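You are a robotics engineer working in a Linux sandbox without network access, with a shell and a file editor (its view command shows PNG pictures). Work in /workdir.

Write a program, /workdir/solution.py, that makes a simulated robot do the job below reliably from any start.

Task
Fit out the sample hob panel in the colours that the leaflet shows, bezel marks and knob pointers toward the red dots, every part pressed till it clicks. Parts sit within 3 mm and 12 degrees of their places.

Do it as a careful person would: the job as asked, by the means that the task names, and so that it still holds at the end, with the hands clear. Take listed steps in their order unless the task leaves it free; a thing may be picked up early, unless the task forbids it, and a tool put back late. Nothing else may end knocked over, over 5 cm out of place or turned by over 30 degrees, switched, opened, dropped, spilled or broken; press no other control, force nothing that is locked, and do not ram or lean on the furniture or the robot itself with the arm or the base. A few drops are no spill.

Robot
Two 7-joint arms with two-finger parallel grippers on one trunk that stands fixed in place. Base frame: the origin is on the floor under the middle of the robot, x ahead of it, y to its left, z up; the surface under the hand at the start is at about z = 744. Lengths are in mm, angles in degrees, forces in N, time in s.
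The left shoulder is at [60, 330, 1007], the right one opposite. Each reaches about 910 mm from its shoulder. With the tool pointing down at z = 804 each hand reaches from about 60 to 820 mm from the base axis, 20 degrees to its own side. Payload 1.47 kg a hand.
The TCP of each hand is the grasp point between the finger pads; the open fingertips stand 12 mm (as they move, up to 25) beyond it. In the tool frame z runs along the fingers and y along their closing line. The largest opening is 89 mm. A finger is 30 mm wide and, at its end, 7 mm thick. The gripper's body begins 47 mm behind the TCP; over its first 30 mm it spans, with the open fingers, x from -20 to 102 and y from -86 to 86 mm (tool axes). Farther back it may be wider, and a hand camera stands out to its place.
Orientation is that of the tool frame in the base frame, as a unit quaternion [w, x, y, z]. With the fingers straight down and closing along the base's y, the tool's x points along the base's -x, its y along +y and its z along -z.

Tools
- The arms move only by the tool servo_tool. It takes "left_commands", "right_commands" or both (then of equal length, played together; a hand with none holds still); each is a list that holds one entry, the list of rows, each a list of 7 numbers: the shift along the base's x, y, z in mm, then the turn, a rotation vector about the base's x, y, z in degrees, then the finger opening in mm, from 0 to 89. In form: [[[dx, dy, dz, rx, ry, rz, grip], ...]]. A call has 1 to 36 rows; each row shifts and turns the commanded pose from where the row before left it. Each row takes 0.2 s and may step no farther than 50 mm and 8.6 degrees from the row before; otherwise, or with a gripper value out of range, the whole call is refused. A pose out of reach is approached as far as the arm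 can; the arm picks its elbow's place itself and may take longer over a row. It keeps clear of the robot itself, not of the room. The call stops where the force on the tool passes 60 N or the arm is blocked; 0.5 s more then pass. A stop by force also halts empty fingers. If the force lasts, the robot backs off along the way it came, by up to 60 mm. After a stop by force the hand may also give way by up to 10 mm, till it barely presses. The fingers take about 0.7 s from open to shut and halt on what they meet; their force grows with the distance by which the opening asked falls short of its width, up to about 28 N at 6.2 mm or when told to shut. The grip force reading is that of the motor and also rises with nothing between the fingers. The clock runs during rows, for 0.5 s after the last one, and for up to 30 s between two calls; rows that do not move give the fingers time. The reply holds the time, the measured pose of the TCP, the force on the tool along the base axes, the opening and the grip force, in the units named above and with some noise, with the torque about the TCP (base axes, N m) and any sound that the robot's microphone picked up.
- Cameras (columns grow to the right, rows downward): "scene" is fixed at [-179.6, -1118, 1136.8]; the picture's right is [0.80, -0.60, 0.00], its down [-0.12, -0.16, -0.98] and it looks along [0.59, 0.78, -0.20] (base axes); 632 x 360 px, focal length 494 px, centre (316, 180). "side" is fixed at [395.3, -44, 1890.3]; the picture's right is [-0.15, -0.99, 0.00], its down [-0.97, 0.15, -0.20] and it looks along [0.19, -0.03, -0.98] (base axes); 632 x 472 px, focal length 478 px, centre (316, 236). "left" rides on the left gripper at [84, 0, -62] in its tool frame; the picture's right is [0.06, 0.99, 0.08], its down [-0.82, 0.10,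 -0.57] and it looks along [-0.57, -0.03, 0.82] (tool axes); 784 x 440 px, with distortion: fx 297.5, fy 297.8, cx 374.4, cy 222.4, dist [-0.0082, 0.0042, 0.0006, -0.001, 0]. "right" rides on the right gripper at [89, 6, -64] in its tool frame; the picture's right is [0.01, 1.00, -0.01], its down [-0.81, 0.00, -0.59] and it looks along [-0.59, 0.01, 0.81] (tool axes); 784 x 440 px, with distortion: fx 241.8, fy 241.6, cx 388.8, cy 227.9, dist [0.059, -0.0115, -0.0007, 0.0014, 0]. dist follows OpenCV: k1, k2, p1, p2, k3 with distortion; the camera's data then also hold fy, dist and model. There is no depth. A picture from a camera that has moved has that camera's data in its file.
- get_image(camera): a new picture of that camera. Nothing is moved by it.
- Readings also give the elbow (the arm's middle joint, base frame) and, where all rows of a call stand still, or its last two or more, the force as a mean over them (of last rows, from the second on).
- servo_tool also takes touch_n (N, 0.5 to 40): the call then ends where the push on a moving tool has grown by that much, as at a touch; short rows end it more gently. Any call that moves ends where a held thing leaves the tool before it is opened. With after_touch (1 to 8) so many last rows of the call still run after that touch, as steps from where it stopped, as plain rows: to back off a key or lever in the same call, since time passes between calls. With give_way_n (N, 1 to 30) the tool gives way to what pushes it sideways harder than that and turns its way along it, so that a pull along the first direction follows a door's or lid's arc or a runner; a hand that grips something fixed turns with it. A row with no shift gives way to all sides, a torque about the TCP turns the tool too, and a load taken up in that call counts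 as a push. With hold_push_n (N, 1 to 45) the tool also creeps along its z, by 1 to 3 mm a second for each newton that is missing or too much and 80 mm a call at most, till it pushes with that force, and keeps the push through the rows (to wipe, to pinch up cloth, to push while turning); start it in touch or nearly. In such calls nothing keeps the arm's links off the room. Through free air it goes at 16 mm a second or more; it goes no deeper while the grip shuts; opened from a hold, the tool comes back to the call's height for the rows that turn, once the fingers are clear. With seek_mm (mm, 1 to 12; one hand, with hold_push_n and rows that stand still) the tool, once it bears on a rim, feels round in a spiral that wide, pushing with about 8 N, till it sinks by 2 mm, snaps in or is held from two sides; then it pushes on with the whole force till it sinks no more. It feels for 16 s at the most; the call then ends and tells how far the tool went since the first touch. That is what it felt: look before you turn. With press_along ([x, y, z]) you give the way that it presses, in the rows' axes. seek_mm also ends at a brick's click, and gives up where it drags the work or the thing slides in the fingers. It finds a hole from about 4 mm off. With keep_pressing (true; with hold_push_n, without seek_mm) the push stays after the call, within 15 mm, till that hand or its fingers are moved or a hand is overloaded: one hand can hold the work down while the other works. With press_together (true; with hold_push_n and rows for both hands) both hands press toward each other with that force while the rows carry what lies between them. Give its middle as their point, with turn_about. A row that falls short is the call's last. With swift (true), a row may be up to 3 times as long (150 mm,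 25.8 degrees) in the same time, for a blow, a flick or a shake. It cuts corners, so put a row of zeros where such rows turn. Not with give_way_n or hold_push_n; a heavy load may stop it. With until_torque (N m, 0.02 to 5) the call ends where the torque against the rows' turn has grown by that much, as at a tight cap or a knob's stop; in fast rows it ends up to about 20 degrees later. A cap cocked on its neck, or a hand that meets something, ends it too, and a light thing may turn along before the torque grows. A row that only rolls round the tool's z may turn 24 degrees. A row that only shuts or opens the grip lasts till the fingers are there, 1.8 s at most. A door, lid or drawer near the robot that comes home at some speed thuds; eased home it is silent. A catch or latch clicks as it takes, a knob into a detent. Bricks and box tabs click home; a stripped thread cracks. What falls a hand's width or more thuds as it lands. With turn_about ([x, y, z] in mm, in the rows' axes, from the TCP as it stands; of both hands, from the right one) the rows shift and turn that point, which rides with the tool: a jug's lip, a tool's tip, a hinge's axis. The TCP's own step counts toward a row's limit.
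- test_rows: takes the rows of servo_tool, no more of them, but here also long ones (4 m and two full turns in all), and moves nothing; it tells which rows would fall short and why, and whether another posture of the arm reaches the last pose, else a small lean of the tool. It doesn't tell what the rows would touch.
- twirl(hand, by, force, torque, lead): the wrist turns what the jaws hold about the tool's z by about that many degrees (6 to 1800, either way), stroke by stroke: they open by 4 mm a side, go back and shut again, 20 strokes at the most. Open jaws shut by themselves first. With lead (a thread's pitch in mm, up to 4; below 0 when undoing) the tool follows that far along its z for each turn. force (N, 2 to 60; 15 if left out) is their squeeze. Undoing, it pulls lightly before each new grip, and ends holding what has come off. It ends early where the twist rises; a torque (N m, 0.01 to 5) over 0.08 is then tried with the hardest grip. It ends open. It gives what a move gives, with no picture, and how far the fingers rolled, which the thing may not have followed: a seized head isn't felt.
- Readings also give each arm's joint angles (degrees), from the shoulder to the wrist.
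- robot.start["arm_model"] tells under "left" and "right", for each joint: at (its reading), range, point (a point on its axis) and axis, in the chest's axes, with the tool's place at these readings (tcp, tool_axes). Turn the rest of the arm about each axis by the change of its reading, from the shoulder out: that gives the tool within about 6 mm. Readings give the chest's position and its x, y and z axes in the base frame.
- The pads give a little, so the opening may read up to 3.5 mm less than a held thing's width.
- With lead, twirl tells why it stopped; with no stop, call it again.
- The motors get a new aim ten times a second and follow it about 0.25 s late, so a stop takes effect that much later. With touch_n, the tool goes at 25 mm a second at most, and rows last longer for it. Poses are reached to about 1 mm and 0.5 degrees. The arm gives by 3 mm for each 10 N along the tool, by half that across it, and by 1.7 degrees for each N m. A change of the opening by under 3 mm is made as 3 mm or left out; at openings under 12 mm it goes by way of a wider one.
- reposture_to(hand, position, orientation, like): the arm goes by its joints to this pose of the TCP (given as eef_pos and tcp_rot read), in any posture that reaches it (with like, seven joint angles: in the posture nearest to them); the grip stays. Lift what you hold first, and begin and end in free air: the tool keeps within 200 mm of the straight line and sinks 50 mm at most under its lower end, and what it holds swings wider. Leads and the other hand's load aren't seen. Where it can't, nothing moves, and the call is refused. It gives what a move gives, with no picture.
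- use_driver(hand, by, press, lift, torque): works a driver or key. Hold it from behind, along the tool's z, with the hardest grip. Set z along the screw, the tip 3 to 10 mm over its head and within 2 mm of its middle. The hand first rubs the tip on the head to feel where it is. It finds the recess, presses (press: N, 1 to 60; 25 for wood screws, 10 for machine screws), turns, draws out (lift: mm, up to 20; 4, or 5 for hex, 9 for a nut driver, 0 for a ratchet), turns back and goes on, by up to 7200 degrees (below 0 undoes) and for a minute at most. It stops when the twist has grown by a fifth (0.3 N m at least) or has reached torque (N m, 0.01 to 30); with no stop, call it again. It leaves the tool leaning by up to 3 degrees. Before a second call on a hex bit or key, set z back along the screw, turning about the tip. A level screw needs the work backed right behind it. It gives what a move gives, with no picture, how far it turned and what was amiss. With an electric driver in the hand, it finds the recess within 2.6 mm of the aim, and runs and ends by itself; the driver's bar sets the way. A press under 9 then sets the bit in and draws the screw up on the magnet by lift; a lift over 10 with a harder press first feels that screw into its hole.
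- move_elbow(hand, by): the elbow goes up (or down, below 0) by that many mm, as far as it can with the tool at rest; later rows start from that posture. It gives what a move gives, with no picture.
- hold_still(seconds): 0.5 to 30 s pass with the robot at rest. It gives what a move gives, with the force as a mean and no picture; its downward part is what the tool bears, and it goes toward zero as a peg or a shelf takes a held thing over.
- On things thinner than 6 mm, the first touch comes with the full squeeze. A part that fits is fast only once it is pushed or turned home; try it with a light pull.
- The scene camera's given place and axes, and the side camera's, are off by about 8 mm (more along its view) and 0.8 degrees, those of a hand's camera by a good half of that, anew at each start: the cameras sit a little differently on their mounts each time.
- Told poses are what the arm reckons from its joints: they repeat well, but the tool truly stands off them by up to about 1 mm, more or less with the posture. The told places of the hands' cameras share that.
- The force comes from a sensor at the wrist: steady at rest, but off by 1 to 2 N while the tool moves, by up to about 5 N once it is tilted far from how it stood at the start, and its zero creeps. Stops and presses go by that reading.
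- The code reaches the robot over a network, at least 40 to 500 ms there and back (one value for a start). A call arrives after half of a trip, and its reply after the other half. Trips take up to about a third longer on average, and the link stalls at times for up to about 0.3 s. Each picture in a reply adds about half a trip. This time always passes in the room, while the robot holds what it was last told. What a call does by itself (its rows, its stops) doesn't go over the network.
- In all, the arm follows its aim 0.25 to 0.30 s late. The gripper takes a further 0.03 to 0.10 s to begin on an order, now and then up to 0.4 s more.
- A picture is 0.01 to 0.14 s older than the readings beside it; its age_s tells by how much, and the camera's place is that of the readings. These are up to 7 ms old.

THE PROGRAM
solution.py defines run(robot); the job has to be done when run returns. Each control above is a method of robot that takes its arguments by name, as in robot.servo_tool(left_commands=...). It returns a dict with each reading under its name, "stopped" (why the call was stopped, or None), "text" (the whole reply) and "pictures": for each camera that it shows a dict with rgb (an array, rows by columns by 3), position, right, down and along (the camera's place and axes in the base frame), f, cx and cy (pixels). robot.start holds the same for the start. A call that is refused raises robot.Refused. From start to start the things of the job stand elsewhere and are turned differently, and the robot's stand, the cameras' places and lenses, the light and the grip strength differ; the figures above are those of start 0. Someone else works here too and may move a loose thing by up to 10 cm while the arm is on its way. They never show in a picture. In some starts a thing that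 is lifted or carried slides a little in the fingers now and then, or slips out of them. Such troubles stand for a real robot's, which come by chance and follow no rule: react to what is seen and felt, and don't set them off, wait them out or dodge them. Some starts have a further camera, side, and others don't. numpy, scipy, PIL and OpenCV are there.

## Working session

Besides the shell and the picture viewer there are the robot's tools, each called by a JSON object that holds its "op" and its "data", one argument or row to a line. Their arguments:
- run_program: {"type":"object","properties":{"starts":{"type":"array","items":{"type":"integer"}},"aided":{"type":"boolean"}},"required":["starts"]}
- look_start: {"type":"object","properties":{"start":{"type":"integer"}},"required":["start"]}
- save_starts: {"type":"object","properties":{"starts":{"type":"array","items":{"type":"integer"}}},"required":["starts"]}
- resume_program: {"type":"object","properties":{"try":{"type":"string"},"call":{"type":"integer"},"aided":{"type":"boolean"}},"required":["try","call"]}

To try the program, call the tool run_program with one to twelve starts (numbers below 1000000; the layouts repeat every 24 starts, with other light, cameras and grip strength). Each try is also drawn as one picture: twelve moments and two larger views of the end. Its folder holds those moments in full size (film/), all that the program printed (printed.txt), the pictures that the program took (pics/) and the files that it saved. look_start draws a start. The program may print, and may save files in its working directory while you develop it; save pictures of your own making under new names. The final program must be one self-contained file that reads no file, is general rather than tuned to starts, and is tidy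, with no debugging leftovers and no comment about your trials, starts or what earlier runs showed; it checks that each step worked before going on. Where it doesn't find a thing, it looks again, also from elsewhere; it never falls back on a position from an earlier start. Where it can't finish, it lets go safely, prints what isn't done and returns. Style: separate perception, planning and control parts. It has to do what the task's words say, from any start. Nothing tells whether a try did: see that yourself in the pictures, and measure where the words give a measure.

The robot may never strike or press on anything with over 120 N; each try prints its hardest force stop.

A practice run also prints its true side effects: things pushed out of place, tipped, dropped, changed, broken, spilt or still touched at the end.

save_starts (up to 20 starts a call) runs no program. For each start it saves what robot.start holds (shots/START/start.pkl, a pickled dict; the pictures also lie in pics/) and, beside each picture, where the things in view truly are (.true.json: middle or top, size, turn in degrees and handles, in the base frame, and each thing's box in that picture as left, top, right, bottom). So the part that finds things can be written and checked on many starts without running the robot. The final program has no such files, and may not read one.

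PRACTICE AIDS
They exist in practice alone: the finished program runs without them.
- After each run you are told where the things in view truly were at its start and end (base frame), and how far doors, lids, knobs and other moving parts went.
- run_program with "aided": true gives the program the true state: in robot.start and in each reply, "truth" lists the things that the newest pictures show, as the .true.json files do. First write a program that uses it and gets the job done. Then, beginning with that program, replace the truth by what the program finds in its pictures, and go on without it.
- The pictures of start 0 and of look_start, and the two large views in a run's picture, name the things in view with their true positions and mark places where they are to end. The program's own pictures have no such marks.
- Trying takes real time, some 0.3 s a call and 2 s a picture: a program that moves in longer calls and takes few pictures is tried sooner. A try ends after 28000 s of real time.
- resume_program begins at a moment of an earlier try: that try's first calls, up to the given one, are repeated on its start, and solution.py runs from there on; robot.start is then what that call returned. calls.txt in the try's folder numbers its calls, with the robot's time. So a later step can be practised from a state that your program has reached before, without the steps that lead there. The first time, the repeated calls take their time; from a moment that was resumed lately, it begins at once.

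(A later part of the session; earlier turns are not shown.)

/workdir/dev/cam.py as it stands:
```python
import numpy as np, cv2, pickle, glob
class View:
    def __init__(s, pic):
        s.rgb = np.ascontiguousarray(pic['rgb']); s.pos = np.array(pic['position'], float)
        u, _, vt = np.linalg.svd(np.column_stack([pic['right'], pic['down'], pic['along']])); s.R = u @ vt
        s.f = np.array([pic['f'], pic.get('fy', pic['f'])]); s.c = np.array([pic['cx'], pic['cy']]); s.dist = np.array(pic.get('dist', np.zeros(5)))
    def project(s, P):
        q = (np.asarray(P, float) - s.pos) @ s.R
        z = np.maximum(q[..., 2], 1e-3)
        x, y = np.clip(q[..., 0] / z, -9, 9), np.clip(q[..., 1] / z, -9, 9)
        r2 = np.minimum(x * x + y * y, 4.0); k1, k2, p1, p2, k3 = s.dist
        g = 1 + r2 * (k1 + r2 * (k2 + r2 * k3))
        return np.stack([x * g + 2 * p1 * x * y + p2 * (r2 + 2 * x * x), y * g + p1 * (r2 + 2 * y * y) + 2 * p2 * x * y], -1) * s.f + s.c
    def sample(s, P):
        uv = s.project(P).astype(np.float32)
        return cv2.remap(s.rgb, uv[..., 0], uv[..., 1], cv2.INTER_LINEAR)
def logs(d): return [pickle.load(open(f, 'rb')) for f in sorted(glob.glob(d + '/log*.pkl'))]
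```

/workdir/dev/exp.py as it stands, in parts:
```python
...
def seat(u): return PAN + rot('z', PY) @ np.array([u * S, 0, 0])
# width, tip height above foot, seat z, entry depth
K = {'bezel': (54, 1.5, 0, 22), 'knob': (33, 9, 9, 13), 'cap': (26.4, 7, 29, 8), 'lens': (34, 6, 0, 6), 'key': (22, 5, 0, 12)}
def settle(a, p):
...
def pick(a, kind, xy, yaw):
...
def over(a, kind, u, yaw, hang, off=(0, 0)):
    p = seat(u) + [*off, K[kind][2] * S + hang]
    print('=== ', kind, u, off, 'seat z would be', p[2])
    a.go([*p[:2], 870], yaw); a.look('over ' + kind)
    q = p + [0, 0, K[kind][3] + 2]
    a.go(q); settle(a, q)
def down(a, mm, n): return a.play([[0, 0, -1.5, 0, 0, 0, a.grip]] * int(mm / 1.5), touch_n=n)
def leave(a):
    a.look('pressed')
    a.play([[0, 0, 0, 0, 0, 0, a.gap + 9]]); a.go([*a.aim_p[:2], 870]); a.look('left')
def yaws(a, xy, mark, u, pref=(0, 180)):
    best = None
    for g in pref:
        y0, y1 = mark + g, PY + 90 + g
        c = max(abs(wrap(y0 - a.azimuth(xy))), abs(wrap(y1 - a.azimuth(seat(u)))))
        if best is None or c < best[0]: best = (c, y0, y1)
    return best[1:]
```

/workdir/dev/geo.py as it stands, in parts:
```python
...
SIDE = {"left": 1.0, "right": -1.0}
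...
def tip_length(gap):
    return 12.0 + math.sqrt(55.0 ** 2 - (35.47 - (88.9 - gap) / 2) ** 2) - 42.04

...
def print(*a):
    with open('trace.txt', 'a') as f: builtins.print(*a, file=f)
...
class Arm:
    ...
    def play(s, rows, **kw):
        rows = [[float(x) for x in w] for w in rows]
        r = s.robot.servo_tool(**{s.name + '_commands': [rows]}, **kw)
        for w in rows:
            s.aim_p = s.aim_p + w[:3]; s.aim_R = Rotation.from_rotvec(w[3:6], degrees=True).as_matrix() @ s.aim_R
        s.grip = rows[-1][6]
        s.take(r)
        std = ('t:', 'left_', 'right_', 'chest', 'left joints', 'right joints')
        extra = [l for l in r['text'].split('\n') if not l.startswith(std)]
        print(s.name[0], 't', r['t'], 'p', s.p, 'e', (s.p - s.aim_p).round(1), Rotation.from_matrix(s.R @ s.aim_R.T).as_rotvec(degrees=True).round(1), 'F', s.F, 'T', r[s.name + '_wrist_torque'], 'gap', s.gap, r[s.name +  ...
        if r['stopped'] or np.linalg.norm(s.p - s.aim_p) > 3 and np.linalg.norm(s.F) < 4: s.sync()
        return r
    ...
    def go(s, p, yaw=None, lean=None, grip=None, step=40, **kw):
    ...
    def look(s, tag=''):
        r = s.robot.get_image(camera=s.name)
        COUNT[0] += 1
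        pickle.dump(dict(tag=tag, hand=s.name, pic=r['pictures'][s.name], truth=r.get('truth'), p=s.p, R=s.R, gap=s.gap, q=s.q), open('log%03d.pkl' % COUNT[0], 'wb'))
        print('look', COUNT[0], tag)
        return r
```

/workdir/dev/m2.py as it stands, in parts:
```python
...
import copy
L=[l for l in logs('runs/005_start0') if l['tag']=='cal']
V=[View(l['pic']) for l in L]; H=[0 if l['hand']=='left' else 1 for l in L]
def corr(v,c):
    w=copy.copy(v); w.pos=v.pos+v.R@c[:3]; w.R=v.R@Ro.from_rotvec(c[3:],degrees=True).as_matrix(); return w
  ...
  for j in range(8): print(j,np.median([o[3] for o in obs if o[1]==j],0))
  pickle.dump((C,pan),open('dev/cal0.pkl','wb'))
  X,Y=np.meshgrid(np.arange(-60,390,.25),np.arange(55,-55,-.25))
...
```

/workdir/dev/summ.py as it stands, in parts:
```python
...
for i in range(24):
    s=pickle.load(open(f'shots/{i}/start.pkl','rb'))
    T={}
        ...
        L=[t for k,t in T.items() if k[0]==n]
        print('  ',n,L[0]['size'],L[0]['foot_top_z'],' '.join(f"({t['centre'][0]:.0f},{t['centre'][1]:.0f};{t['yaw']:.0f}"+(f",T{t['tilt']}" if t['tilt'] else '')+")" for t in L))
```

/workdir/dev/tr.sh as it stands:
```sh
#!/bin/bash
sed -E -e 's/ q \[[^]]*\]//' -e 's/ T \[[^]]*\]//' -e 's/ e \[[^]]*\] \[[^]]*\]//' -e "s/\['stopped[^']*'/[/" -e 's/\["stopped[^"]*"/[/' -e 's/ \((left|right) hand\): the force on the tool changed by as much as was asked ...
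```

View /workdir/view/a.png

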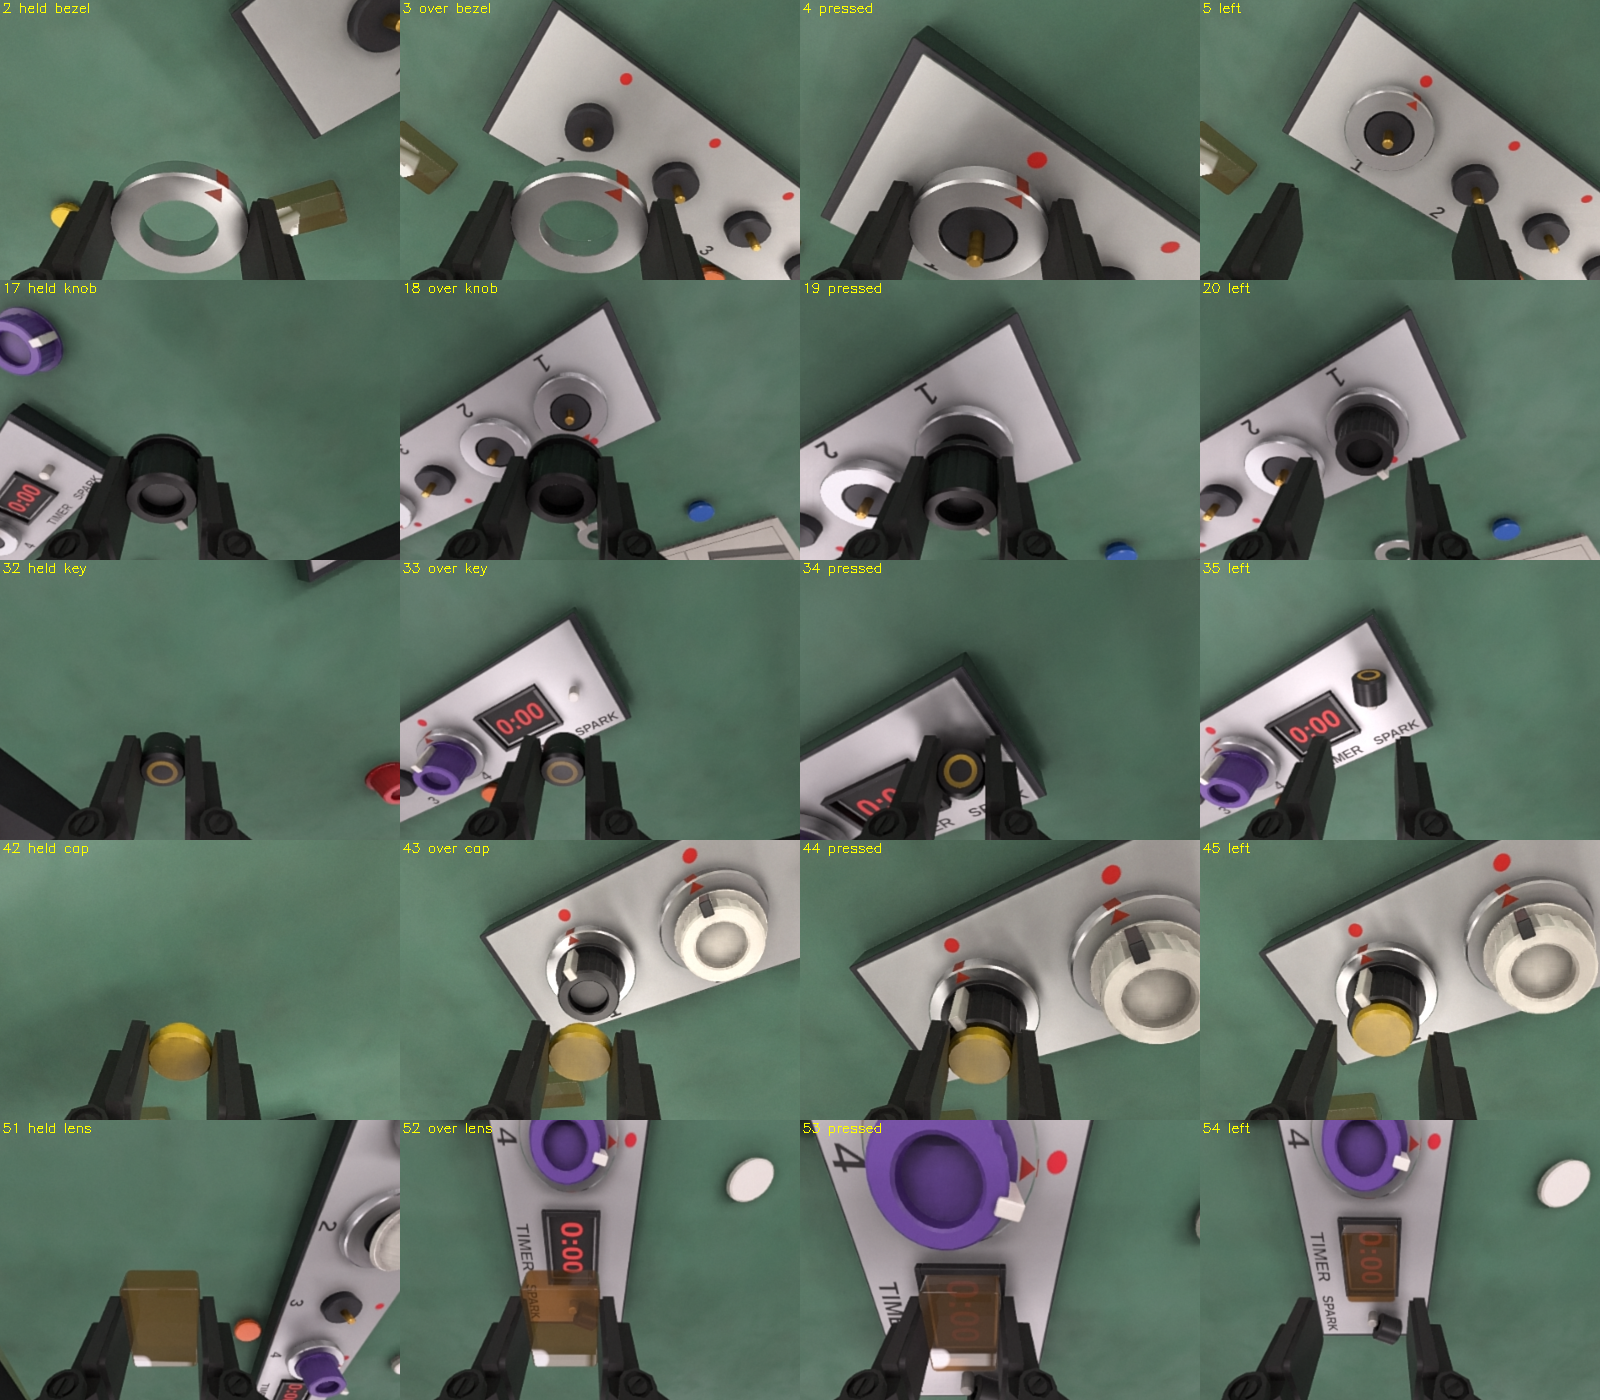

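```bash
cd /workdir; cat > dev/inhand.py <<'E'
import sys; sys.path.insert(0,'dev')
from cam import *
L=logs(sys.argv[1])
for i,l in enumerate(L):
    if not l['truth']: continue
    t=min(l['truth'],key=lambda t:np.linalg.norm((np.array(t['centre'])-l['p'])*[1,1,.2]))
    ty=np.degrees(np.arctan2(l['R'][1,0],l['R'][0,0]))
    print(i+1,l['tag'],t['name'][-5:],((np.array(t['centre'])-l['p'])@l['R']).round(1),'rel',round((t['yaw']+90-ty+180)%360-180),'yaw',t['yaw'],'tilt',t['tilt'],'z',t['centre'][2])
E
python3 dev/inhand.py runs/006_start0 | grep -v over
```

```text
1 pre bezel bezel [ 0.1 -0.5 59. ] rel -30 yaw -166.0 tilt 0 z 749.0
2 held bezel bezel [-0.8  0.2 18.8] rel -30 yaw -166.0 tilt 0 z 851.0
4 pressed bezel [-1.5  0.3 15.9] rel -30 yaw -92.0 tilt 0 z 773.0
5 left bezel [-0.1  0.4 96.2] rel -30 yaw -92.0 tilt 0 z 773.0
6 pre bezel bezel [-0.2 -1.5 57.5] rel -30 yaw 136.0 tilt 0 z 749.0
7 held bezel bezel [ 0.1 -1.1 18. ] rel -30 yaw 136.0 tilt 0 z 851.0
9 pressed bezel [-1.8 -0.3 16. ] rel -30 yaw -84.0 tilt 0 z 773.0
10 left bezel [-1.6  0.3 74.9] rel -30 yaw -84.0 tilt 0 z 773.0
11 pre bezel bezel [-1.4 -0.3 58.6] rel -30 yaw 163.0 tilt 0 z 749.0
12 held bezel bezel [ 0.3  0.2 19.1] rel -30 yaw 163.0 tilt 0 z 850.0
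14 pressed bezel [-1.2  0.1 16.2] rel -30 yaw -93.0 tilt 0 z 773.0
15 left bezel [-1.7 -0.3 95.9] rel -30 yaw -93.0 tilt 0 z 773.0
16 pre knob  knob [-1.4  0.  59.3] rel -150 yaw 71.0 tilt 0 z 758.0
17 held knob  knob [ 0.4 -0.4 20.5] rel -150 yaw 71.0 tilt 0 z 849.0
19 pressed  knob [-0.4  0.3 15.6] rel -146 yaw -88.0 tilt 7 z 801.0
20 left  knob [-0.7 -0.8 55. ] rel -144 yaw -86.0 tilt 0 z 791.0
21 pre knob  knob [-0.2 -1.1 60.2] rel -30 yaw 174.0 tilt 0 z 758.0
22 held knob  knob [-0.4 -1.2 19.4] rel -31 yaw 173.0 tilt 0 z 850.0
24 pressed  knob [-0.6  0.2 17.2] rel -32 yaw -86.0 tilt 18 z 799.0
25 left  knob [ 1.1 -0.1 43.7] rel -32 yaw -86.0 tilt 17 z 799.0
26 pre knob  knob [ 0.4 -0.3 59.8] rel -30 yaw 147.0 tilt 0 z 758.0
27 held knob  knob [ 0.7  0.2 20.5] rel -30 yaw 147.0 tilt 0 z 849.0
29 pressed  knob [-0.9 -0.1 14.6] rel -34 yaw -96.0 tilt 0 z 791.0
30 left  knob [-2.4  0.  78.5] rel -34 yaw -96.0 tilt 0 z 791.0
31 pre key k key [-1.4 -0.7 61.1] rel 172 yaw 142.0 tilt 0 z 753.0
32 held key k key [ 1.6  0.7 21.7] rel 172 yaw 142.0 tilt 0 z 848.0
34 pressed k key [ 1.5  0.4 13.3] rel 175 yaw 53.0 tilt 55 z 781.0
35 left k key [14.1  1.  78.4] rel -177 yaw 61.0 tilt 90 z 778.0
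36 pre cap e cap [-0.3  0.3 65.3] rel -154 yaw 146.0 tilt 0 z 751.0
37 held cap e cap [ -0.8   6.9 118.4] rel -160 yaw 140.0 tilt 0 z 751.0
39 pressed  knob [-1.4 -0.1 36.3] rel -35 yaw -97.0 tilt 0 z 791.0
40 left  knob [-0.6 -0.5 58.2] rel -46 yaw -108.0 tilt 0 z 791.0
41 pre cap e cap [-0.8 -0.2 66. ] rel -5 yaw -36.0 tilt 0 z 751.0
42 held cap e cap [-0.1  0.5 25.8] rel -5 yaw -36.0 tilt 0 z 844.0
44 pressed e cap [-0.9  0.3 25.2] rel -8 yaw -130.0 tilt 2 z 803.0
45 left e cap [ 1.1  0.4 40.3] rel -8 yaw -130.0 tilt 0 z 802.0
46 pre lens  lens [-0.3 -0.3 63.2] rel 90 yaw -106.0 tilt 0 z 752.0
47 held lens  lens [ 0.8  0.3 23.1] rel 89 yaw -107.0 tilt 0 z 848.0
48 pressed  lens [-0.2  0.3 22.5] rel 89 yaw -91.0 tilt 0 z 752.0
49 left  lens [ -0.5  -0.5 117.2] rel 89 yaw -91.0 tilt 0 z 752.0
50 pre lens  lens [-1.9  0.2 63.2] rel -91 yaw -91.0 tilt 0 z 752.0
51 held lens  lens [-1.1  0.8 22.7] rel -89 yaw -89.0 tilt 0 z 848.0
53 pressed  lens [-1.8  0.2 20.4] rel -90 yaw -92.0 tilt 0 z 776.0
54 left  lens [-1.1  1.2 77.9] rel -90 yaw -92.0 tilt 0 z 776.0
```

```bash
cd /workdir; grep -A6 "===" runs/006_start0/trace.txt | grep -v -E "^look|^--" | cut -d'F' -f1 | cut -c1-90 | head -48
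```

```text
===  bezel 0 (0, 0) seat z would be 790.4
l t 22.4 p [601.9  89.5 870.2] e [-1.1 -0.   0.2] [ 0.1 -0.1 -0.1] 
l t 23.8 p [601.8  89.  814.2] e [-1.2 -0.5 -0.2] [ 0.  -0.1 -0.2] 
l t 24.7 p [603.   89.4 813.9] e [-1.2 -0.7 -0.7] [ 0.  -0.1 -0.2] 
l t 25.6 p [603.1  89.6 815.3] e [-1.1 -0.6  0.2] [ 0.  -0.1 -0.2] 
l t 29.8 p [603.1  89.5 791.7] e [-1.1 -0.7  6.6] [ 0.  -0.1  0.2] 
===  bezel 70 (1.5, 0) seat z would be 789.8
l t 59.2 p [601.3  19.3 869.5] e [-0.5  1.5 -0.5] [ 0.1 -0.2 -0.5] 
l t 60.7 p [600.3  19.  812.7] e [-1.5  1.2 -1.1] [-0.2 -0.2 -0.1] 
l t 61.6 p [602.5  17.8 814. ] e [-0.9  1.1 -0.9] [-0.1 -0.1 -0.1] 
l t 62.5 p [602.3  17.9 814. ] e [-0.4  1.2 -0.7] [-0.2 -0.2 -0.1] 
l t 66.1 p [601.2  17.9 797.3] e [-1.5  1.2 12.6] [-0.1 -0.1 -0.1] 
===  bezel 210 (2, 2) seat z would be 790.1
r t 98.5 p [ 596.1 -124.   868.8] e [-0.9 -0.4 -1.2] [ 0.1  0.  -0.2] 
r t 100.7 p [ 597.  -123.8  813.8] e [-0.  -0.2 -0.3] [-0.  -0.  -0.2] 
r t 101.6 p [ 597.  -123.8  813.9] e [-0.1 -0.5 -0.5] [-0.  -0.  -0.2] 
r t 104.9 p [ 596.7 -123.2  799.1] e [-0.4  0.1 14.7] [-0.  -0.  -0.2] 
r t 112.7 p [ 596.  -125.4  789.2] e [-0.7 -2.2 -9.9] [ 0.1 -0.1 -0.7] 
===  knob 0 (0, 0) seat z would be 810.025
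r t 132.5 p [604.3  88.4 869. ] e [ 1.3 -1.2 -1. ] [-0.  -0.1 -0.3] 
r t 133.9 p [604.   88.8 824.5] e [ 1.  -0.8 -0.5] [-0.  -0.1  0.2] 
r t 134.8 p [603.1  89.4 825.1] e [ 1.1 -0.9 -0.4] [-0.  -0.1  0.2] 
r t 136.3 p [602.4  90.2 822.2] e [ 0.4 -0.1 26.7] [-0.  -0.1  0.2] 
r t 138.3 p [602.4  90.1 822. ] e [ 0.  -0.1 11.8] [0. 0. 0.] 
===  knob 70 (1.5, 0) seat z would be 809.325
r t 166.4 p [601.3  17.1 869.6] e [-0.5 -0.7 -0.4] [ 0.1 -0.2 -0.4] 
r t 167.7 p [601.1  17.5 825. ] e [-0.7 -0.3  0.7] [ 0.1 -0.3  0.1] 
r t 168.7 p [601.7  16.5 823.1] e [-0.9 -1.7 -0.6] [ 0.1 -0.2  0. ] 
r t 169.6 p [601.2  18.3 824.7] e [-1.5 -1.2 -0.2] [ 0.1 -0.2  0.1] 
r t 171.2 p [601.7  18.1 821.5] e [-1.  -1.4 26.6] [-0.1 -0.1  0.1] 
===  knob 210 (2, 2) seat z would be 809.525
r t 200.7 p [ 596.8 -123.7  868.7] e [-0.2 -0.1 -1.3] [-0.2  0.1 -0. ] 
r t 202.1 p [ 597.2 -123.4  823.4] e [ 0.2  0.2 -1.1] [-0.1 -0.  -0.1] 
r t 203.0 p [ 596.9 -123.7  824.3] e [ 0.   0.  -1.4] [-0.1  0.1 -0.1] 
r t 204.3 p [ 597.2 -123.6  822.9] e [ 0.3  0.1 27.2] [-0.1  0.1 -0.1] 
r t 209.3 p [ 595.7 -125.7  805.6] e [ -1.5  -2.1 -17.3] [ 0.3 -0.4  0.4] 
===  key 332 (1, 0) seat z would be 797.5
r t 226.8 p [ 592.9 -250.2  870. ] e [1.5 0.3 0. ] [-0.  -0.  -0.1] 
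r t 228.4 p [ 592.3 -250.3  811. ] e [ 0.9  0.2 -0.5] [-0.  -0.   0.1] 
r t 229.3 p [ 591.8 -251.2  812.1] e [ 1.3 -0.5  0.1] [-0.  -0.   0.1] 
r t 230.2 p [ 591.5 -249.5  810.5] e [ 1.4  0.6 -0.9] [-0.  -0.   0.1] 
r t 231.7 p [ 591.5 -249.8  809.2] e [ 1.4  0.3 27.8] [-0.  -0.   0.1] 
===  cap 210 (1.5, 0) seat z would be 833.225
r t 254.4 p [ 597.5 -123.4  870.1] e [1.  2.2 0.1] [0.2 0.1 0.5] 
r t 255.8 p [ 596.8 -124.1  842.7] e [ 0.3  1.5 -0.5] [0.2 0.1 0.5] 
r t 256.7 p [ 597.1 -125.4  842.6] e [ 0.8  1.6 -1.1] [0.2 0.1 0.5] 
r t 257.7 p [ 596.6 -126.3  844. ] e [ 0.9  0.9 -0.4] [0.2 0.1 0.5] 
r t 261.2 p [ 596.4 -125.6  828.2] e [ 0.7  1.6 13.8] [0.2 0.1 0.5] 
```

```bash
cd /workdir
python3 - <<'E'
s=open('dev/geo.py').read()
s=s.replace("std = ('t:',","std = ('stopped in', 'stops so far', 't:',")
s=s.replace("r['stopped'], extra)","(r['stopped'] or '').split('; the comm')[0].replace('the force on the tool changed by as much as was asked', 'TOUCH').split('):')[-1], extra)")
s=s.replace("if r['stopped'] or np","if r['stopped'] or 'hold_push_n' in kw or np")
open('dev/geo.py','w').write(s)
s=open('dev/exp.py').read()
s=s.replace("'cap': (26.4, 7, 29, 8)","'cap': (26.4, 7.5, 28.1, 7)").replace("(54, 1.5, 0, 22)","(54, 2, 0, 8)").replace("(34, 6, 0, 6)","(34, 7, 0, 5)")
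s+='''
PRESS = {'bezel': (36, 9), 'knob': (19, 35), 'cap': (0, 40.3), 'lens': (14, 15), 'key': (0, 17)}
def press(a, kind, u):
    g, h = PRESS[kind]; g *= S
    top = seat(u) + [0, 0, h * S + tip_length(g)]
    print('top', top[2])
    a.play([[0, 0, 0, 0, 0, 0, a.gap + 8]]); a.go(top + [0, 0, 9]); a.play([[0, 0, 0, 0, 0, 0, g]])
    down(a, 15, 3)
    for f in (6, 10, 15, 20, 25, 30, 37, 45):
        r = a.play([[0, 0, 0, 0, 0, 0, g]] * 6, hold_push_n=f)
        if 'heard' in r['text']: break
    a.go(top + [0, 0, 5]); down(a, 15, 3)
    a.go([*top[:2], 870]); a.play([[0, 0, 0, 0, 0, 0, 70]]); a.look('left')
'''
open('dev/exp.py','w').write(s)
E
cat dev/geo.py dev/exp.py > solution.py; cat > dev/e2.py <<'E'
def run(robot):
    A = {n: Arm(robot, n) for n in SIDE}; L, R = A['left'], A['right']
    def park(a):
        sd = SIDE[a.name]
        a.go([330, sd * 560, 1030], sd * 40, 0)
    def job(a, kind, xy, yaw, u, off, f, pref=(0, 180, 20, -20, 160, -160)):
        y0, y1 = yaws(a, xy, yaw + 90, u, (90, -90) if kind == 'lens' else pref)
        hang = pick(a, kind, xy, y0); over(a, kind, u, y1, hang, off)
        down(a, 24, 2)
        a.play([[0, 0, 0, 0, 0, 0, 0]] * 3, hold_push_n=f, seek_mm=3)
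        a.look('in')
        press(a, kind, u)
    park(R)
    job(L, 'bezel', (619, 202), -166, 0, (0, 0), 5)
    job(L, 'bezel', (732, 380), 136, 70, (1.5, 0), 5)
    park(L)
    job(R, 'bezel', (754, -365), 163, 210, (0, -1.5), 3)
    job(R, 'knob', (546, -368), 71, 0, (-1, 1), 5)
    job(R, 'knob', (404, -131), 174, 70, (1.5, 0), 3)
    job(R, 'knob', (650, -334), 147, 210, (-1.5, 0), 8)
    job(R, 'key', (433, -295), 0, 332, (1.5, 0), 4)
    job(R, 'cap', (524, -98), -90, 210, (1.5, 0), 4, (0,))
    job(R, 'cap', (718, -156), -90, 70, (0, 1.5), 4, (0,))
    park(R)
    job(L, 'cap', (613, 350), 0, 0, (-1.5, 0), 8)
    hang = pick(L, 'lens', (494, 183), -106)
    L.go([450, 0, 870], -90); L.go([450, 0, TZ + hang + 3]); down(L, 9, 3); leave(L)
    park(L)
    job(R, 'lens', (450, 0), -90, 280, (1.2, 1.2), 5)
    park(R)
E
cat dev/e2.py >> solution.py
```

```text
(no output)
```

{"op": "run_program", "data": {
  "starts": [0],
  "aided": true
}}

```text
start 0: the program ran to its end; ended at 558 s after 370 calls; force stops 0; side effects: none; picture: runs/007_start0/film.png
truly, at the start (base frame, mm): knob bezel middle [619.0, 202.0, 749.0], turned -166.0 degrees; knob bezel middle [754.0, -365.0, 749.0], turned 163.0 degrees; knob bezel middle [775.0, 14.0, 749.0], turned -65.0 degrees; knob bezel middle [732.0, 380.0, 749.0], turned 136.0 degrees; hob knob middle [546.0, -368.0, 758.0], turned 71.0 degrees; hob knob middle [404.0, -131.0, 758.0], turned 174.0 degrees; hob knob middle [577.0, -513.0, 758.0], turned -67.0 degrees; hob knob middle [650.0, -334.0, 758.0], turned 147.0 degrees; centre cap middle [613.0, 350.0, 751.0], turned -36.0 degrees; centre cap middle [795.0, 136.0, 751.0], turned -118.0 degrees; centre cap middle [718.0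, -156.0, 751.0], turned -110.0 degrees; centre cap middle [524.0, -98.0, 751.0], turned 146.0 degrees; timer lens middle [494.0, 183.0, 752.0], turned -106.0 degrees; spark key middle [433.0, -295.0, 753.0], turned 142.0 degrees
truly, at the end (base frame, mm): knob bezel middle [603.0, 89.0, 772.0], turned -93.0 degrees; knob bezel middle [595.0, -126.0, 772.0], turned -93.0 degrees; knob bezel middle [775.0, 14.0, 749.0], turned -65.0 degrees; knob bezel middle [600.0, 17.0, 772.0], turned -101.0 degrees; hob knob middle [603.0, 89.0, 790.0], turned -92.0 degrees; hob knob middle [600.0, 17.0, 790.0], turned -91.0 degrees; hob knob middle [577.0, -513.0, 758.0], turned -67.0 degrees; hob knob middle [595.0, -126.0, 790.0], turned -88.0 degrees; centre cap middle [603.0, 89.0, 802.0], turned -126.0 degrees; centre cap middle [795.0, 136.0, 751.0], turned -118.0 degrees; centre cap middle [600.0, 17.0, 802.0], turned -112.0 degrees; centre cap middle [595.0, -126.0, 802.0], turned 144.0 degrees; timer lens middle [593.0, -198.0, 775.0], turned -92.0 degrees; spark key middle [591.0, -251.0, 776.0], turned 52.0 degrees
```

```bash
cd /workdir; D=$(ls -d runs/*_start0 | tail -1); grep -E "===|^top|touch_n|seek|heard" $D/trace.txt | dev/tr.sh | sed -e 's/gap [0-9. ]*//' -e "s/'//g" | cut -c3-250; python3 dev/inhand.py $D | grep -E " in |left"
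```

```text
= bezel 0 (0, 0) seat z would be 790.9
t 27.1 p [603.5 89.5 797.7] F [ 0.8 -0.4 0.5] {touch_n: 2} TOUCH []
t 35.0 p [603.9 89.6 792.2] F [0.7 0.3 1.2] {hold_push_n: 5, seek_mm: 3} it sank and bears again, or is held from two sides [the left tool went since the first touch: [0.0, -0.2, -1.6]]
p 800.3635852528469
t 41.1 p [603.5 89.6 801.8] F [ 0.5 -0.1 0.6] {touch_n: 3} TOUCH []
t 49.3 p [604.8 89.9 800.6] F [-7. 1. 21.9] {hold_push_n: 20} [heard: snap]
t 52.0 p [604.2 90.5 800.7] F [-0.3 0.1 1.1] {touch_n: 3} TOUCH []
= bezel 70 (1.5, 0) seat z would be 790.5
t 77.7 p [601. 17.8 798.7] F [ 0.4 -0.3 0.3] {touch_n: 2} TOUCH []
t 82.2 p [599.9 17.1 791.4] F [0.6 0. 1.1] {hold_push_n: 5, seek_mm: 3} it sank and bears again, or is held from two sides [the left tool went since the first touch: [-1.3, -0.7, -6.0]]
p 800.3635852528469
t 87.8 p [600.5 17.8 801.9] F [ 0.3 -0.1 0.7] {touch_n: 3} TOUCH []
t 102.4 p [602.7 16.5 800.6] F [-11.9 3.1 36.8] {hold_push_n: 37} [heard: snap]
t 104.7 p [601.7 17.8 800.4] F [0.7 0.2 3.2] {touch_n: 3} TOUCH []
= bezel 210 (0, -1.5) seat z would be 791.2
t 135.3 p [ 595.1 -126.7 798.5] F [ 0.1 0.1 -0.1] {touch_n: 2} TOUCH []
t 138.9 p [ 595.1 -126.6 792.2] F [-0.1 0.4 0.9] {hold_push_n: 3, seek_mm: 3} it sank and bears again, or is held from two sides [the right tool went since the first touch: [-0.2, 0.2, -6.3]]
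p 800.3635852528469
t 144.9 p [ 595.2 -125.2 801.6] F [-0.1 -0.2 0.1] {touch_n: 3} TOUCH []
t 150.6 p [ 595.3 -124.8 800.2] F [-6.2 -1.8 14.5] {hold_push_n: 15} [heard: snap]
t 152.8 p [ 594.8 -125.3 800.4] F [-0.8 -0.6 1. ] {touch_n: 3} TOUCH []
= knob 0 (-1, 1) seat z would be 809.625
t 177.1 p [602. 90. 821.2] F [-0.2 -0.3 0. ] {touch_n: 2} TOUCH []
t 181.8 p [602.1 89.3 810.7] F [0. 0.1 0.6] {hold_push_n: 5, seek_mm: 3} it sank and bears again, or is held from two sides [the right tool went since the first touch: [0.2, -0.8, -10.5]]
p 827.8297833321488
t 187.6 p [603.2 89.6 828.4] F [ 0.1 -0.2 0.6] {touch_n: 3} TOUCH []
t 195.3 p [605. 92.2 827.1] F [-2.7 -1.9 18.8] {hold_push_n: 20} [heard: snap]
t 197.4 p [604. 90.4 827.5] F [0.4 0.6 1.2] {touch_n: 3} TOUCH []
= knob 70 (1.5, 0) seat z would be 809.325
t 223.5 p [602.9 18.1 822.7] F [0.2 0.2 0.3] {touch_n: 2} TOUCH []
t 231.0 p [600.2 17.9 813.9] F [ 0.5 -0.2 0.5] {hold_push_n: 3, seek_mm: 3} it sank and bears again, or is held from two sides [the right tool went since the first touch: [-2.7, -0.3, -8.6]]
p 827.8297833321488
t 238.4 p [600.3 17.8 828.4] F [0. 0.2 0.6] {touch_n: 3} TOUCH []
t 250.5 p [604.7 16. 826.2] F [-6.4 -8.4 25.3] {hold_push_n: 30} [heard: snap]
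t 252.5 p [602.9 18.1 827.6] F [-0.7 0.4 1.1] {touch_n: 3} TOUCH []
= knob 210 (-1.5, 0) seat z would be 809.625
t 275.9 p [ 594.4 -126. 821.5] F [ 0.4 -0.1 0. ] {touch_n: 2} TOUCH []
t 279.6 p [ 595.6 -126. 810.3] F [-0.4 -0.2 2.2] {hold_push_n: 8, seek_mm: 3} it sank and bears again, or is held from two sides [the right tool went since the first touch: [1.0, 0.3, -6.4]]
p 827.8297833321488
t 285.8 p [ 595.3 -125.5 828.4] F [-0.2 0. 0.4] {touch_n: 3} TOUCH []
t 299.9 p [ 599.4 -124.8 827.2] F [-10.8 -5.2 34.7] {hold_push_n: 37} [heard: snap]
t 303.3 p [ 598.5 -124. 827.7] F [-0.2 0.1 0.6] {touch_n: 3} TOUCH []
= key 332 (1.5, 0) seat z would be 797.9
t 324.1 p [ 591.6 -249.9 809.7] F [-0.3 -0.1 -0.3] {touch_n: 2} TOUCH []
t 329.6 p [ 590.6 -250.6 799.9] F [-0.3 -0.2 1.4] {hold_push_n: 4, seek_mm: 3} it sank and bears again, or is held from two sides [the right tool went since the first touch: [-1.1, -1.0, -9.8]]
p 808.6469535217817
t 335.1 p [ 590.9 -250.8 810.5] F [-0.2 0.1 0.3] {touch_n: 3} TOUCH []
t 338.9 p [ 591.3 -250.7 809. ] F [-5. -0.6 9.5] {hold_push_n: 10} [heard: snap]
t 341.1 p [ 589.6 -250.5 809. ] F [-0.3 0.1 0.2] {touch_n: 3} TOUCH []
= cap 210 (1.5, 0) seat z would be 828.3025
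t 359.7 p [ 596.9 -126.2 834.9] F [-0.4 0. 0.5] {touch_n: 2} TOUCH []
t 364.2 p [ 594.8 -126.5 830.1] F [-1.4 0.6 1.1] {hold_push_n: 4, seek_mm: 3} it sank and bears again, or is held from two sides [the right tool went since the first touch: [-2.0, -0.5, -5.0]]
p 832.5294535217818
t 370.1 p [ 595.1 -125.3 833.9] F [-0.3 0.2 0.7] {touch_n: 3} TOUCH []
t 375.8 p [ 595.4 -124.9 832.5] F [-7.6 -2.8 14.1] {hold_push_n: 15} [heard: snap]
t 377.9 p [ 595.4 -125. 832.7] F [-0.2 0.1 0.8] {touch_n: 3} TOUCH []
= cap 70 (0, 1.5) seat z would be 828.0025
t 399.4 p [600.6 19.9 834.7] F [-0.5 0.1 0.4] {touch_n: 2} TOUCH []
t 403.7 p [599.9 17.6 829.6] F [-0.3 -0.2 1.2] {hold_push_n: 4, seek_mm: 3} it sank and bears again, or is held from two sides [the right tool went since the first touch: [-0.4, -2.1, -5.0]]
p 832.5294535217818
t 409.6 p [600.4 18.2 833.9] F [-0.4 0.3 0.3] {touch_n: 3} TOUCH []
t 417.2 p [601.1 18.6 832.4] F [-8.6 -4.8 19.8] {hold_push_n: 20} [heard: snap]
t 419.4 p [600.5 18.1 832.7] F [0.1 0.9 1.1] {touch_n: 3} TOUCH []
= cap 0 (-1.5, 0) seat z would be 828.5025
t 446.8 p [601.9 89.3 834.2] F [ 1.1 -0.8 0.7] {touch_n: 2} TOUCH []
t 449.1 p [602.9 89.2 828.7] F [ 0.2 -0.1 0.8] {hold_push_n: 8, seek_mm: 3} it sank and bears again, or is held from two sides [the left tool went since the first touch: [0.3, -0.2, -4.6], heard: snap]
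p 832.5294535217818
t 455.1 p [603.2 88.7 833.1] F [ 0.4 -0.3 0.8] {touch_n: 3} TOUCH []
t 472.8 p [604.4 88.1 832.9] F [ 0. -0.5 2.9] {touch_n: 3} TOUCH []
t 494.0 p [4.505e+02 2.000e-01 7.756e+02] F [ 0.7 -0.1 0.4] {touch_n: 3} TOUCH []
= lens 280 (1.2, 1.2) seat z would be 798.6
t 524.1 p [ 594.1 -195.2 803.8] F [-0.1 0.3 0.3] {touch_n: 2} TOUCH []
t 533.3 p [ 591.8 -198.6 800.4] F [0.3 0.5 1.1] {hold_push_n: 5, seek_mm: 3} it sank and bears again, or is held from two sides [the right tool went since the first touch: [-2.5, -3.2, -3.3]]
p 807.3053736116101
t 538.7 p [ 593.2 -197.1 809. ] F [-0.1 0.2 0.6] {touch_n: 3} TOUCH []
t 548.9 p [ 597.2 -195.9 807.5] F [-2.7 -0.4 20.2] {hold_push_n: 25} [heard: snap]
t 550.9 p [ 593.5 -196.2 807.9] F [-0.3 -0.2 1.3] {touch_n: 3} TOUCH []
4 in bezel [-2.2 -0.  19.2] rel -21 yaw -93.0 tilt 0 z 773.0
5 left bezel [-1.3  0.8 98.3] rel -21 yaw -93.0 tilt 0 z 772.0
9 in bezel [-0.2  0.1 18.4] rel -21 yaw -93.0 tilt 0 z 773.0
10 left bezel [-2.1 -0.6 97.9] rel -29 yaw -101.0 tilt 0 z 772.0
14 in bezel [-0.1 -0.4 19.2] rel -21 yaw -93.0 tilt 0 z 773.0
15 left bezel [-0.8 -0.2 97.9] rel -21 yaw -93.0 tilt 0 z 772.0
19 in  knob [-1.  -0.  19.7] rel -160 yaw -92.0 tilt 0 z 791.0
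20 left  knob [ 0.3  0.1 78.9] rel -160 yaw -92.0 tilt 0 z 790.0
24 in  knob [ 1.   0.1 18.9] rel -20 yaw -92.0 tilt 4 z 795.0
25 left  knob [-3.3  0.6 79.9] rel -18 yaw -91.0 tilt 0 z 790.0
29 in  knob [-0.4 -0.2 19.3] rel -19 yaw -91.0 tilt 0 z 791.0
30 left  knob [-2.7 -0.3 80. ] rel -16 yaw -88.0 tilt 0 z 790.0
34 in k key [ 0.5  0.2 21.9] rel 163 yaw 51.0 tilt 2 z 778.0
35 left k key [ 0.5  1.  94.5] rel 164 yaw 52.0 tilt 0 z 776.0
39 in e cap [ 0.5 -0.3 27.1] rel -124 yaw 144.0 tilt 0 z 803.0
40 left e cap [ 1.3 -0.5 68.1] rel -124 yaw 144.0 tilt 0 z 802.0
44 in e cap [ 0.2  0.5 25.6] rel -20 yaw -112.0 tilt 1 z 804.0
45 left e cap [ 0.5 -0.5 67.4] rel -20 yaw -112.0 tilt 0 z 802.0
49 in e cap [-0.1  0.3 26.7] rel -16 yaw -128.0 tilt 0 z 802.0
50 left e cap [-0.4 -0.  67.4] rel -14 yaw -126.0 tilt 0 z 802.0
54 left  lens [ -1.8   0.4 118.2] rel 90 yaw -90.0 tilt 0 z 752.0
58 in  lens [ 0.5 -0.1 24.4] rel -90 yaw -92.0 tilt 0 z 776.0
59 left  lens [-0.3  0.1 94.8] rel -90 yaw -92.0 tilt 0 z 775.0
```

```bash
cd /workdir
python3 - <<'E'
import sys,re; sys.path.insert(0,'dev')
from m2 import *
np.set_printoptions(suppress=True,precision=2)
C,pan=pickle.load(open('dev/cal0.pkl','rb'))
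G=[l for l in logs('runs/005_start0') if l['tag']=='gap' and l['hand']=='right']
out=[]
for l in (G[0],G[2],G[4]):
    v=corr(View(l['pic']),C[1]); Y,Z=np.meshgrid(np.arange(-5,95,.2),np.arange(-60,30,.2))
    im=v.sample(l['p']+np.stack([0*Y+14,Y,Z],-1)@l['R'].T)[...,::-1]; im=(255*(im/255.)**.5).astype(np.uint8)
    for y in range(0,95,10):
        for z in range(-60,30,10): cv2.circle(im,(5*(y+5),5*(z+60)),2,(0,0,255) if z==0 or y%50==0 else (255,255,0),-1)
    out.append(im)
cv2.imwrite('view/a.png',np.hstack(out))
am=pickle.load(open('shots/0/start.pkl','rb'))['arm_model']
def jac(m,q):
    R=np.eye(3); t=np.zeros(3); A=[];P=[]
    for a,p,d in zip(m['axis'],m['point'],np.array(q)-m['at']):
        a=R@a; p=R@p+t; A.append(a);P.append(p); Q=Ro.from_rotvec(a*d,degrees=True).as_matrix(); R=Q@R; t=Q@(t-p)+p
    tcp=R@m['tcp']+t
    return np.cross(A,tcp-np.array(P)).T
rows=[]
for line in open('runs/006_start0/trace.txt'):
    if 'None' not in line: continue
    b=[np.array(x.replace(',',' ').split(),float) for x in re.findall(r'\[([-0-9., e+]+)\]',line)]
    if b[3][2]<10: continue
    n='left' if line[0]=='l' else 'right'; az=np.arctan2(b[0][1]-(330 if n=='left' else -330),b[0][0]-60); Q=Ro.from_euler('z',az).as_matrix()
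    J=jac(am[n],b[5]); Cm=J@np.diag(1/np.array([1500,1500,1000,1000,1000,800,800.]))@J.T/1000
    print(n[0],'e',b[1]@Q,'F',b[3]@Q,'model',Cm@b[3]@Q); rows.append((J,b[1],b[3],Q))
from scipy.optimize import nnls
A=np.vstack([J*(F@J) for J,e,F,Q in rows])/1000; y=np.concatenate([e for J,e,F,Q in rows])
for grp in ([[0,1],[2,3,4],[5,6]],[[0,1,2,3,4,5,6]]):
    c,r=nnls(np.stack([A[:,g].sum(1) for g in grp],1),y); print(1/c,r/np.sqrt(len(y)))
for J,e,F,Q in rows[::5]: print((Q.T@J@J.T@Q*c[0]/1000).round(2).tolist())
E
```

```text
l e [0.23 0.97 9.2 ] F [-5.44 -0.54 16.3 ] model [2.13 0.75 4.11]
l e [ 0.14 -0.04  6.  ] F [-4.97 -0.79 10.8 ] model [1.2  0.18 2.78]
l e [ 0.56  0.44 22.1 ] F [-20.    -2.75  37.3 ] model [3.48 1.05 8.84]
r e [ 0.72 -0.05 11.4 ] F [-9.29 -0.4  15.6 ] model [ 1.86 -0.1   5.47]
r e [ 0.99 -2.15 24.6 ] F [-20.52  -2.89  34.  ] model [ 4.14 -1.47 11.71]
r e [-0.05 -0.08 12.  ] F [-6.16  0.4  16.5 ] model [2.74 0.29 5.84]
r e [ 0.43  0.67 28.6 ] F [-20.78   0.08  40.8 ] model [ 5.54  0.08 13.1 ]
r e [ 1.29 -2.21  8.9 ] F [-4.65 -2.76 14.  ] model [ 2.21 -1.49  3.48]
r e [ 4.37 -5.56 15.4 ] F [-4.39 -7.56 22.3 ] model [ 4.51 -4.08  6.19]
r e [ 0.9  -5.22  7.4 ] F [-6.52 -4.94 16.2 ] model [ 2.16 -2.46  3.26]
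r e [ 0.2   0.24 17.5 ] F [-17.21  -0.5   30.4 ] model [ 3.07 -0.15  7.26]
l e [ 0.04 -0.09 11.5 ] F [-6.42  1.64 18.3 ] model [ 2.17 -0.34  4.51]
l e [ 0.71 -0.12 28.6 ] F [-22.4    4.61  47.7 ] model [ 4.57 -1.04 11.05]
r e [ 0.34  0.12 15.3 ] F [-14.33   1.22  28.3 ] model [3.1  0.85 5.94]
[584.47 538.45  57.18] 2.633004527395449
[664.15] 3.63979510556202
[[0.33, -0.07, 0.33], [-0.07, 1.08, 0.05], [0.33, 0.05, 0.57]]
[[0.35, -0.0, 0.43], [-0.0, 1.21, -0.0], [0.43, -0.0, 0.88]]
[[0.38, -0.01, 0.42], [-0.01, 1.06, -0.0], [0.42, -0.0, 0.73]]
```

View /workdir/view/a.png

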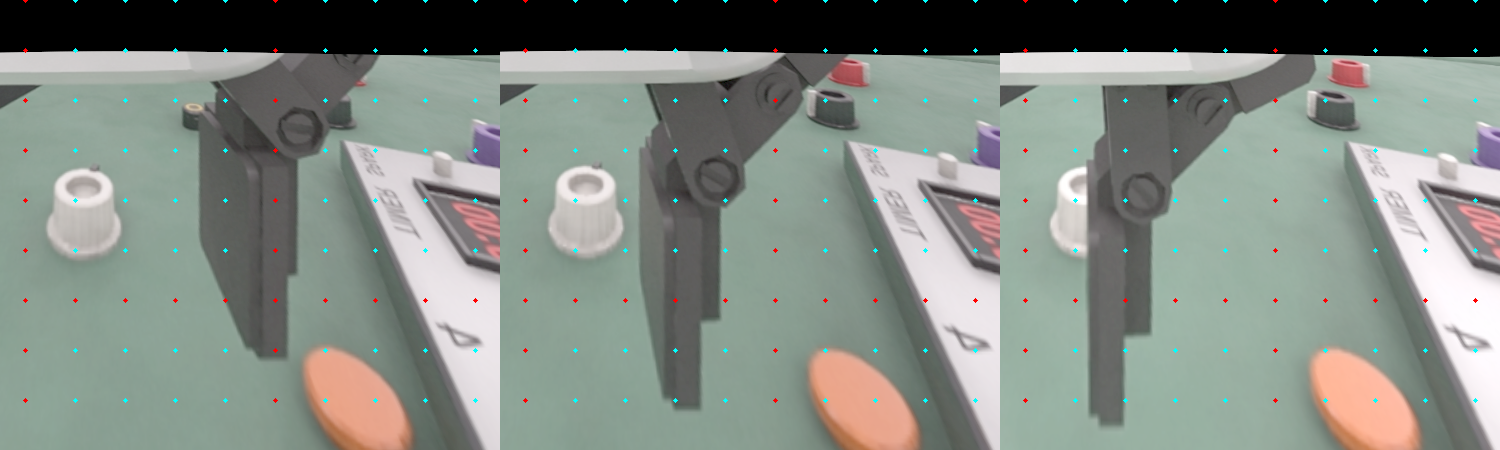

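```bash
cd /workdir
cat > dev/cs.py <<'E'
import sys,json; sys.path.insert(0,'dev')
from cam import *
import colorsys
rows={}
pl=np.full((700,1400,3),128,np.uint8)
for i in range(24):
    s=pickle.load(open(f'shots/{i}/start.pkl','rb'))
    for c in ('left','right'):
        v=View(s['pictures'][c]); T=json.load(open(f'shots/{i}/pics/000_{c}.true.json'))['things']
        for t in T:
            if t['name']=='leaflet': continue
            ce=np.array([*t['centre'][:2],t['foot_top_z'][1]]); uv=v.project(ce)
            if not(30<uv[0]<750 and 20<uv[1]<235): continue
            g=np.arange(-45,45,1.); X,Y=np.meshgrid(g,g); im=v.sample(ce+np.stack([X,Y,0*X],-1)).astype(float); R=np.hypot(X,Y)
            tab=np.median(im[R>36],0); lg=np.log(im+8)-np.log(tab+8); d=np.linalg.norm(lg-.7*lg.mean(-1,keepdims=True),axis=-1)*(R<t['size'][1]/2+4)
            col=np.median(im[d>np.sort(d.ravel())[-int(.35*t['size'][1]**2)]],0)
            for nm,cc in ((t['name'],col),('table',tab)):
                l=np.log(cc+8); a,b,y=l[0]-l[1],l[2]-l[1],np.log(cc.max()+8)-np.log(tab.max()+8)
                colr=tuple(int(x) for x in cc[::-1])
                for p in ((int(200+a*300),int(350-b*200)),(int(900+a*300),int(350-y*200))):
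                    if nm=='hob knob': cv2.rectangle(pl,(p[0]-3,p[1]-3),(p[0]+3,p[1]+3),colr,-1)
                    elif nm=='timer lens': cv2.drawMarker(pl,p,colr,cv2.MARKER_TILTED_CROSS,8,2)
                    elif nm=='spark key': cv2.drawMarker(pl,p,colr,cv2.MARKER_CROSS,8,1)
                    else: cv2.circle(pl,p,2 if nm=='table' else 4,colr,1 if nm=='knob bezel' else -1)
for x0 in (200,900):
    for a in np.arange(-.5,1.6,.5): cv2.line(pl,(int(x0+a*300),0),(int(x0+a*300),700),(100,100,100),1); cv2.putText(pl,str(a),(int(x0+a*300),695),0,.4,(0,0,0))
for b in np.arange(-1.5,1.6,.5): cv2.line(pl,(0,int(350-b*200)),(1400,int(350-b*200)),(100,100,100),1); cv2.putText(pl,str(b),(0,int(350-b*200)),0,.4,(0,0,0))
cv2.imwrite('view/a.png',pl)
E
python3 dev/cs.py
```

```text
(no output)
```

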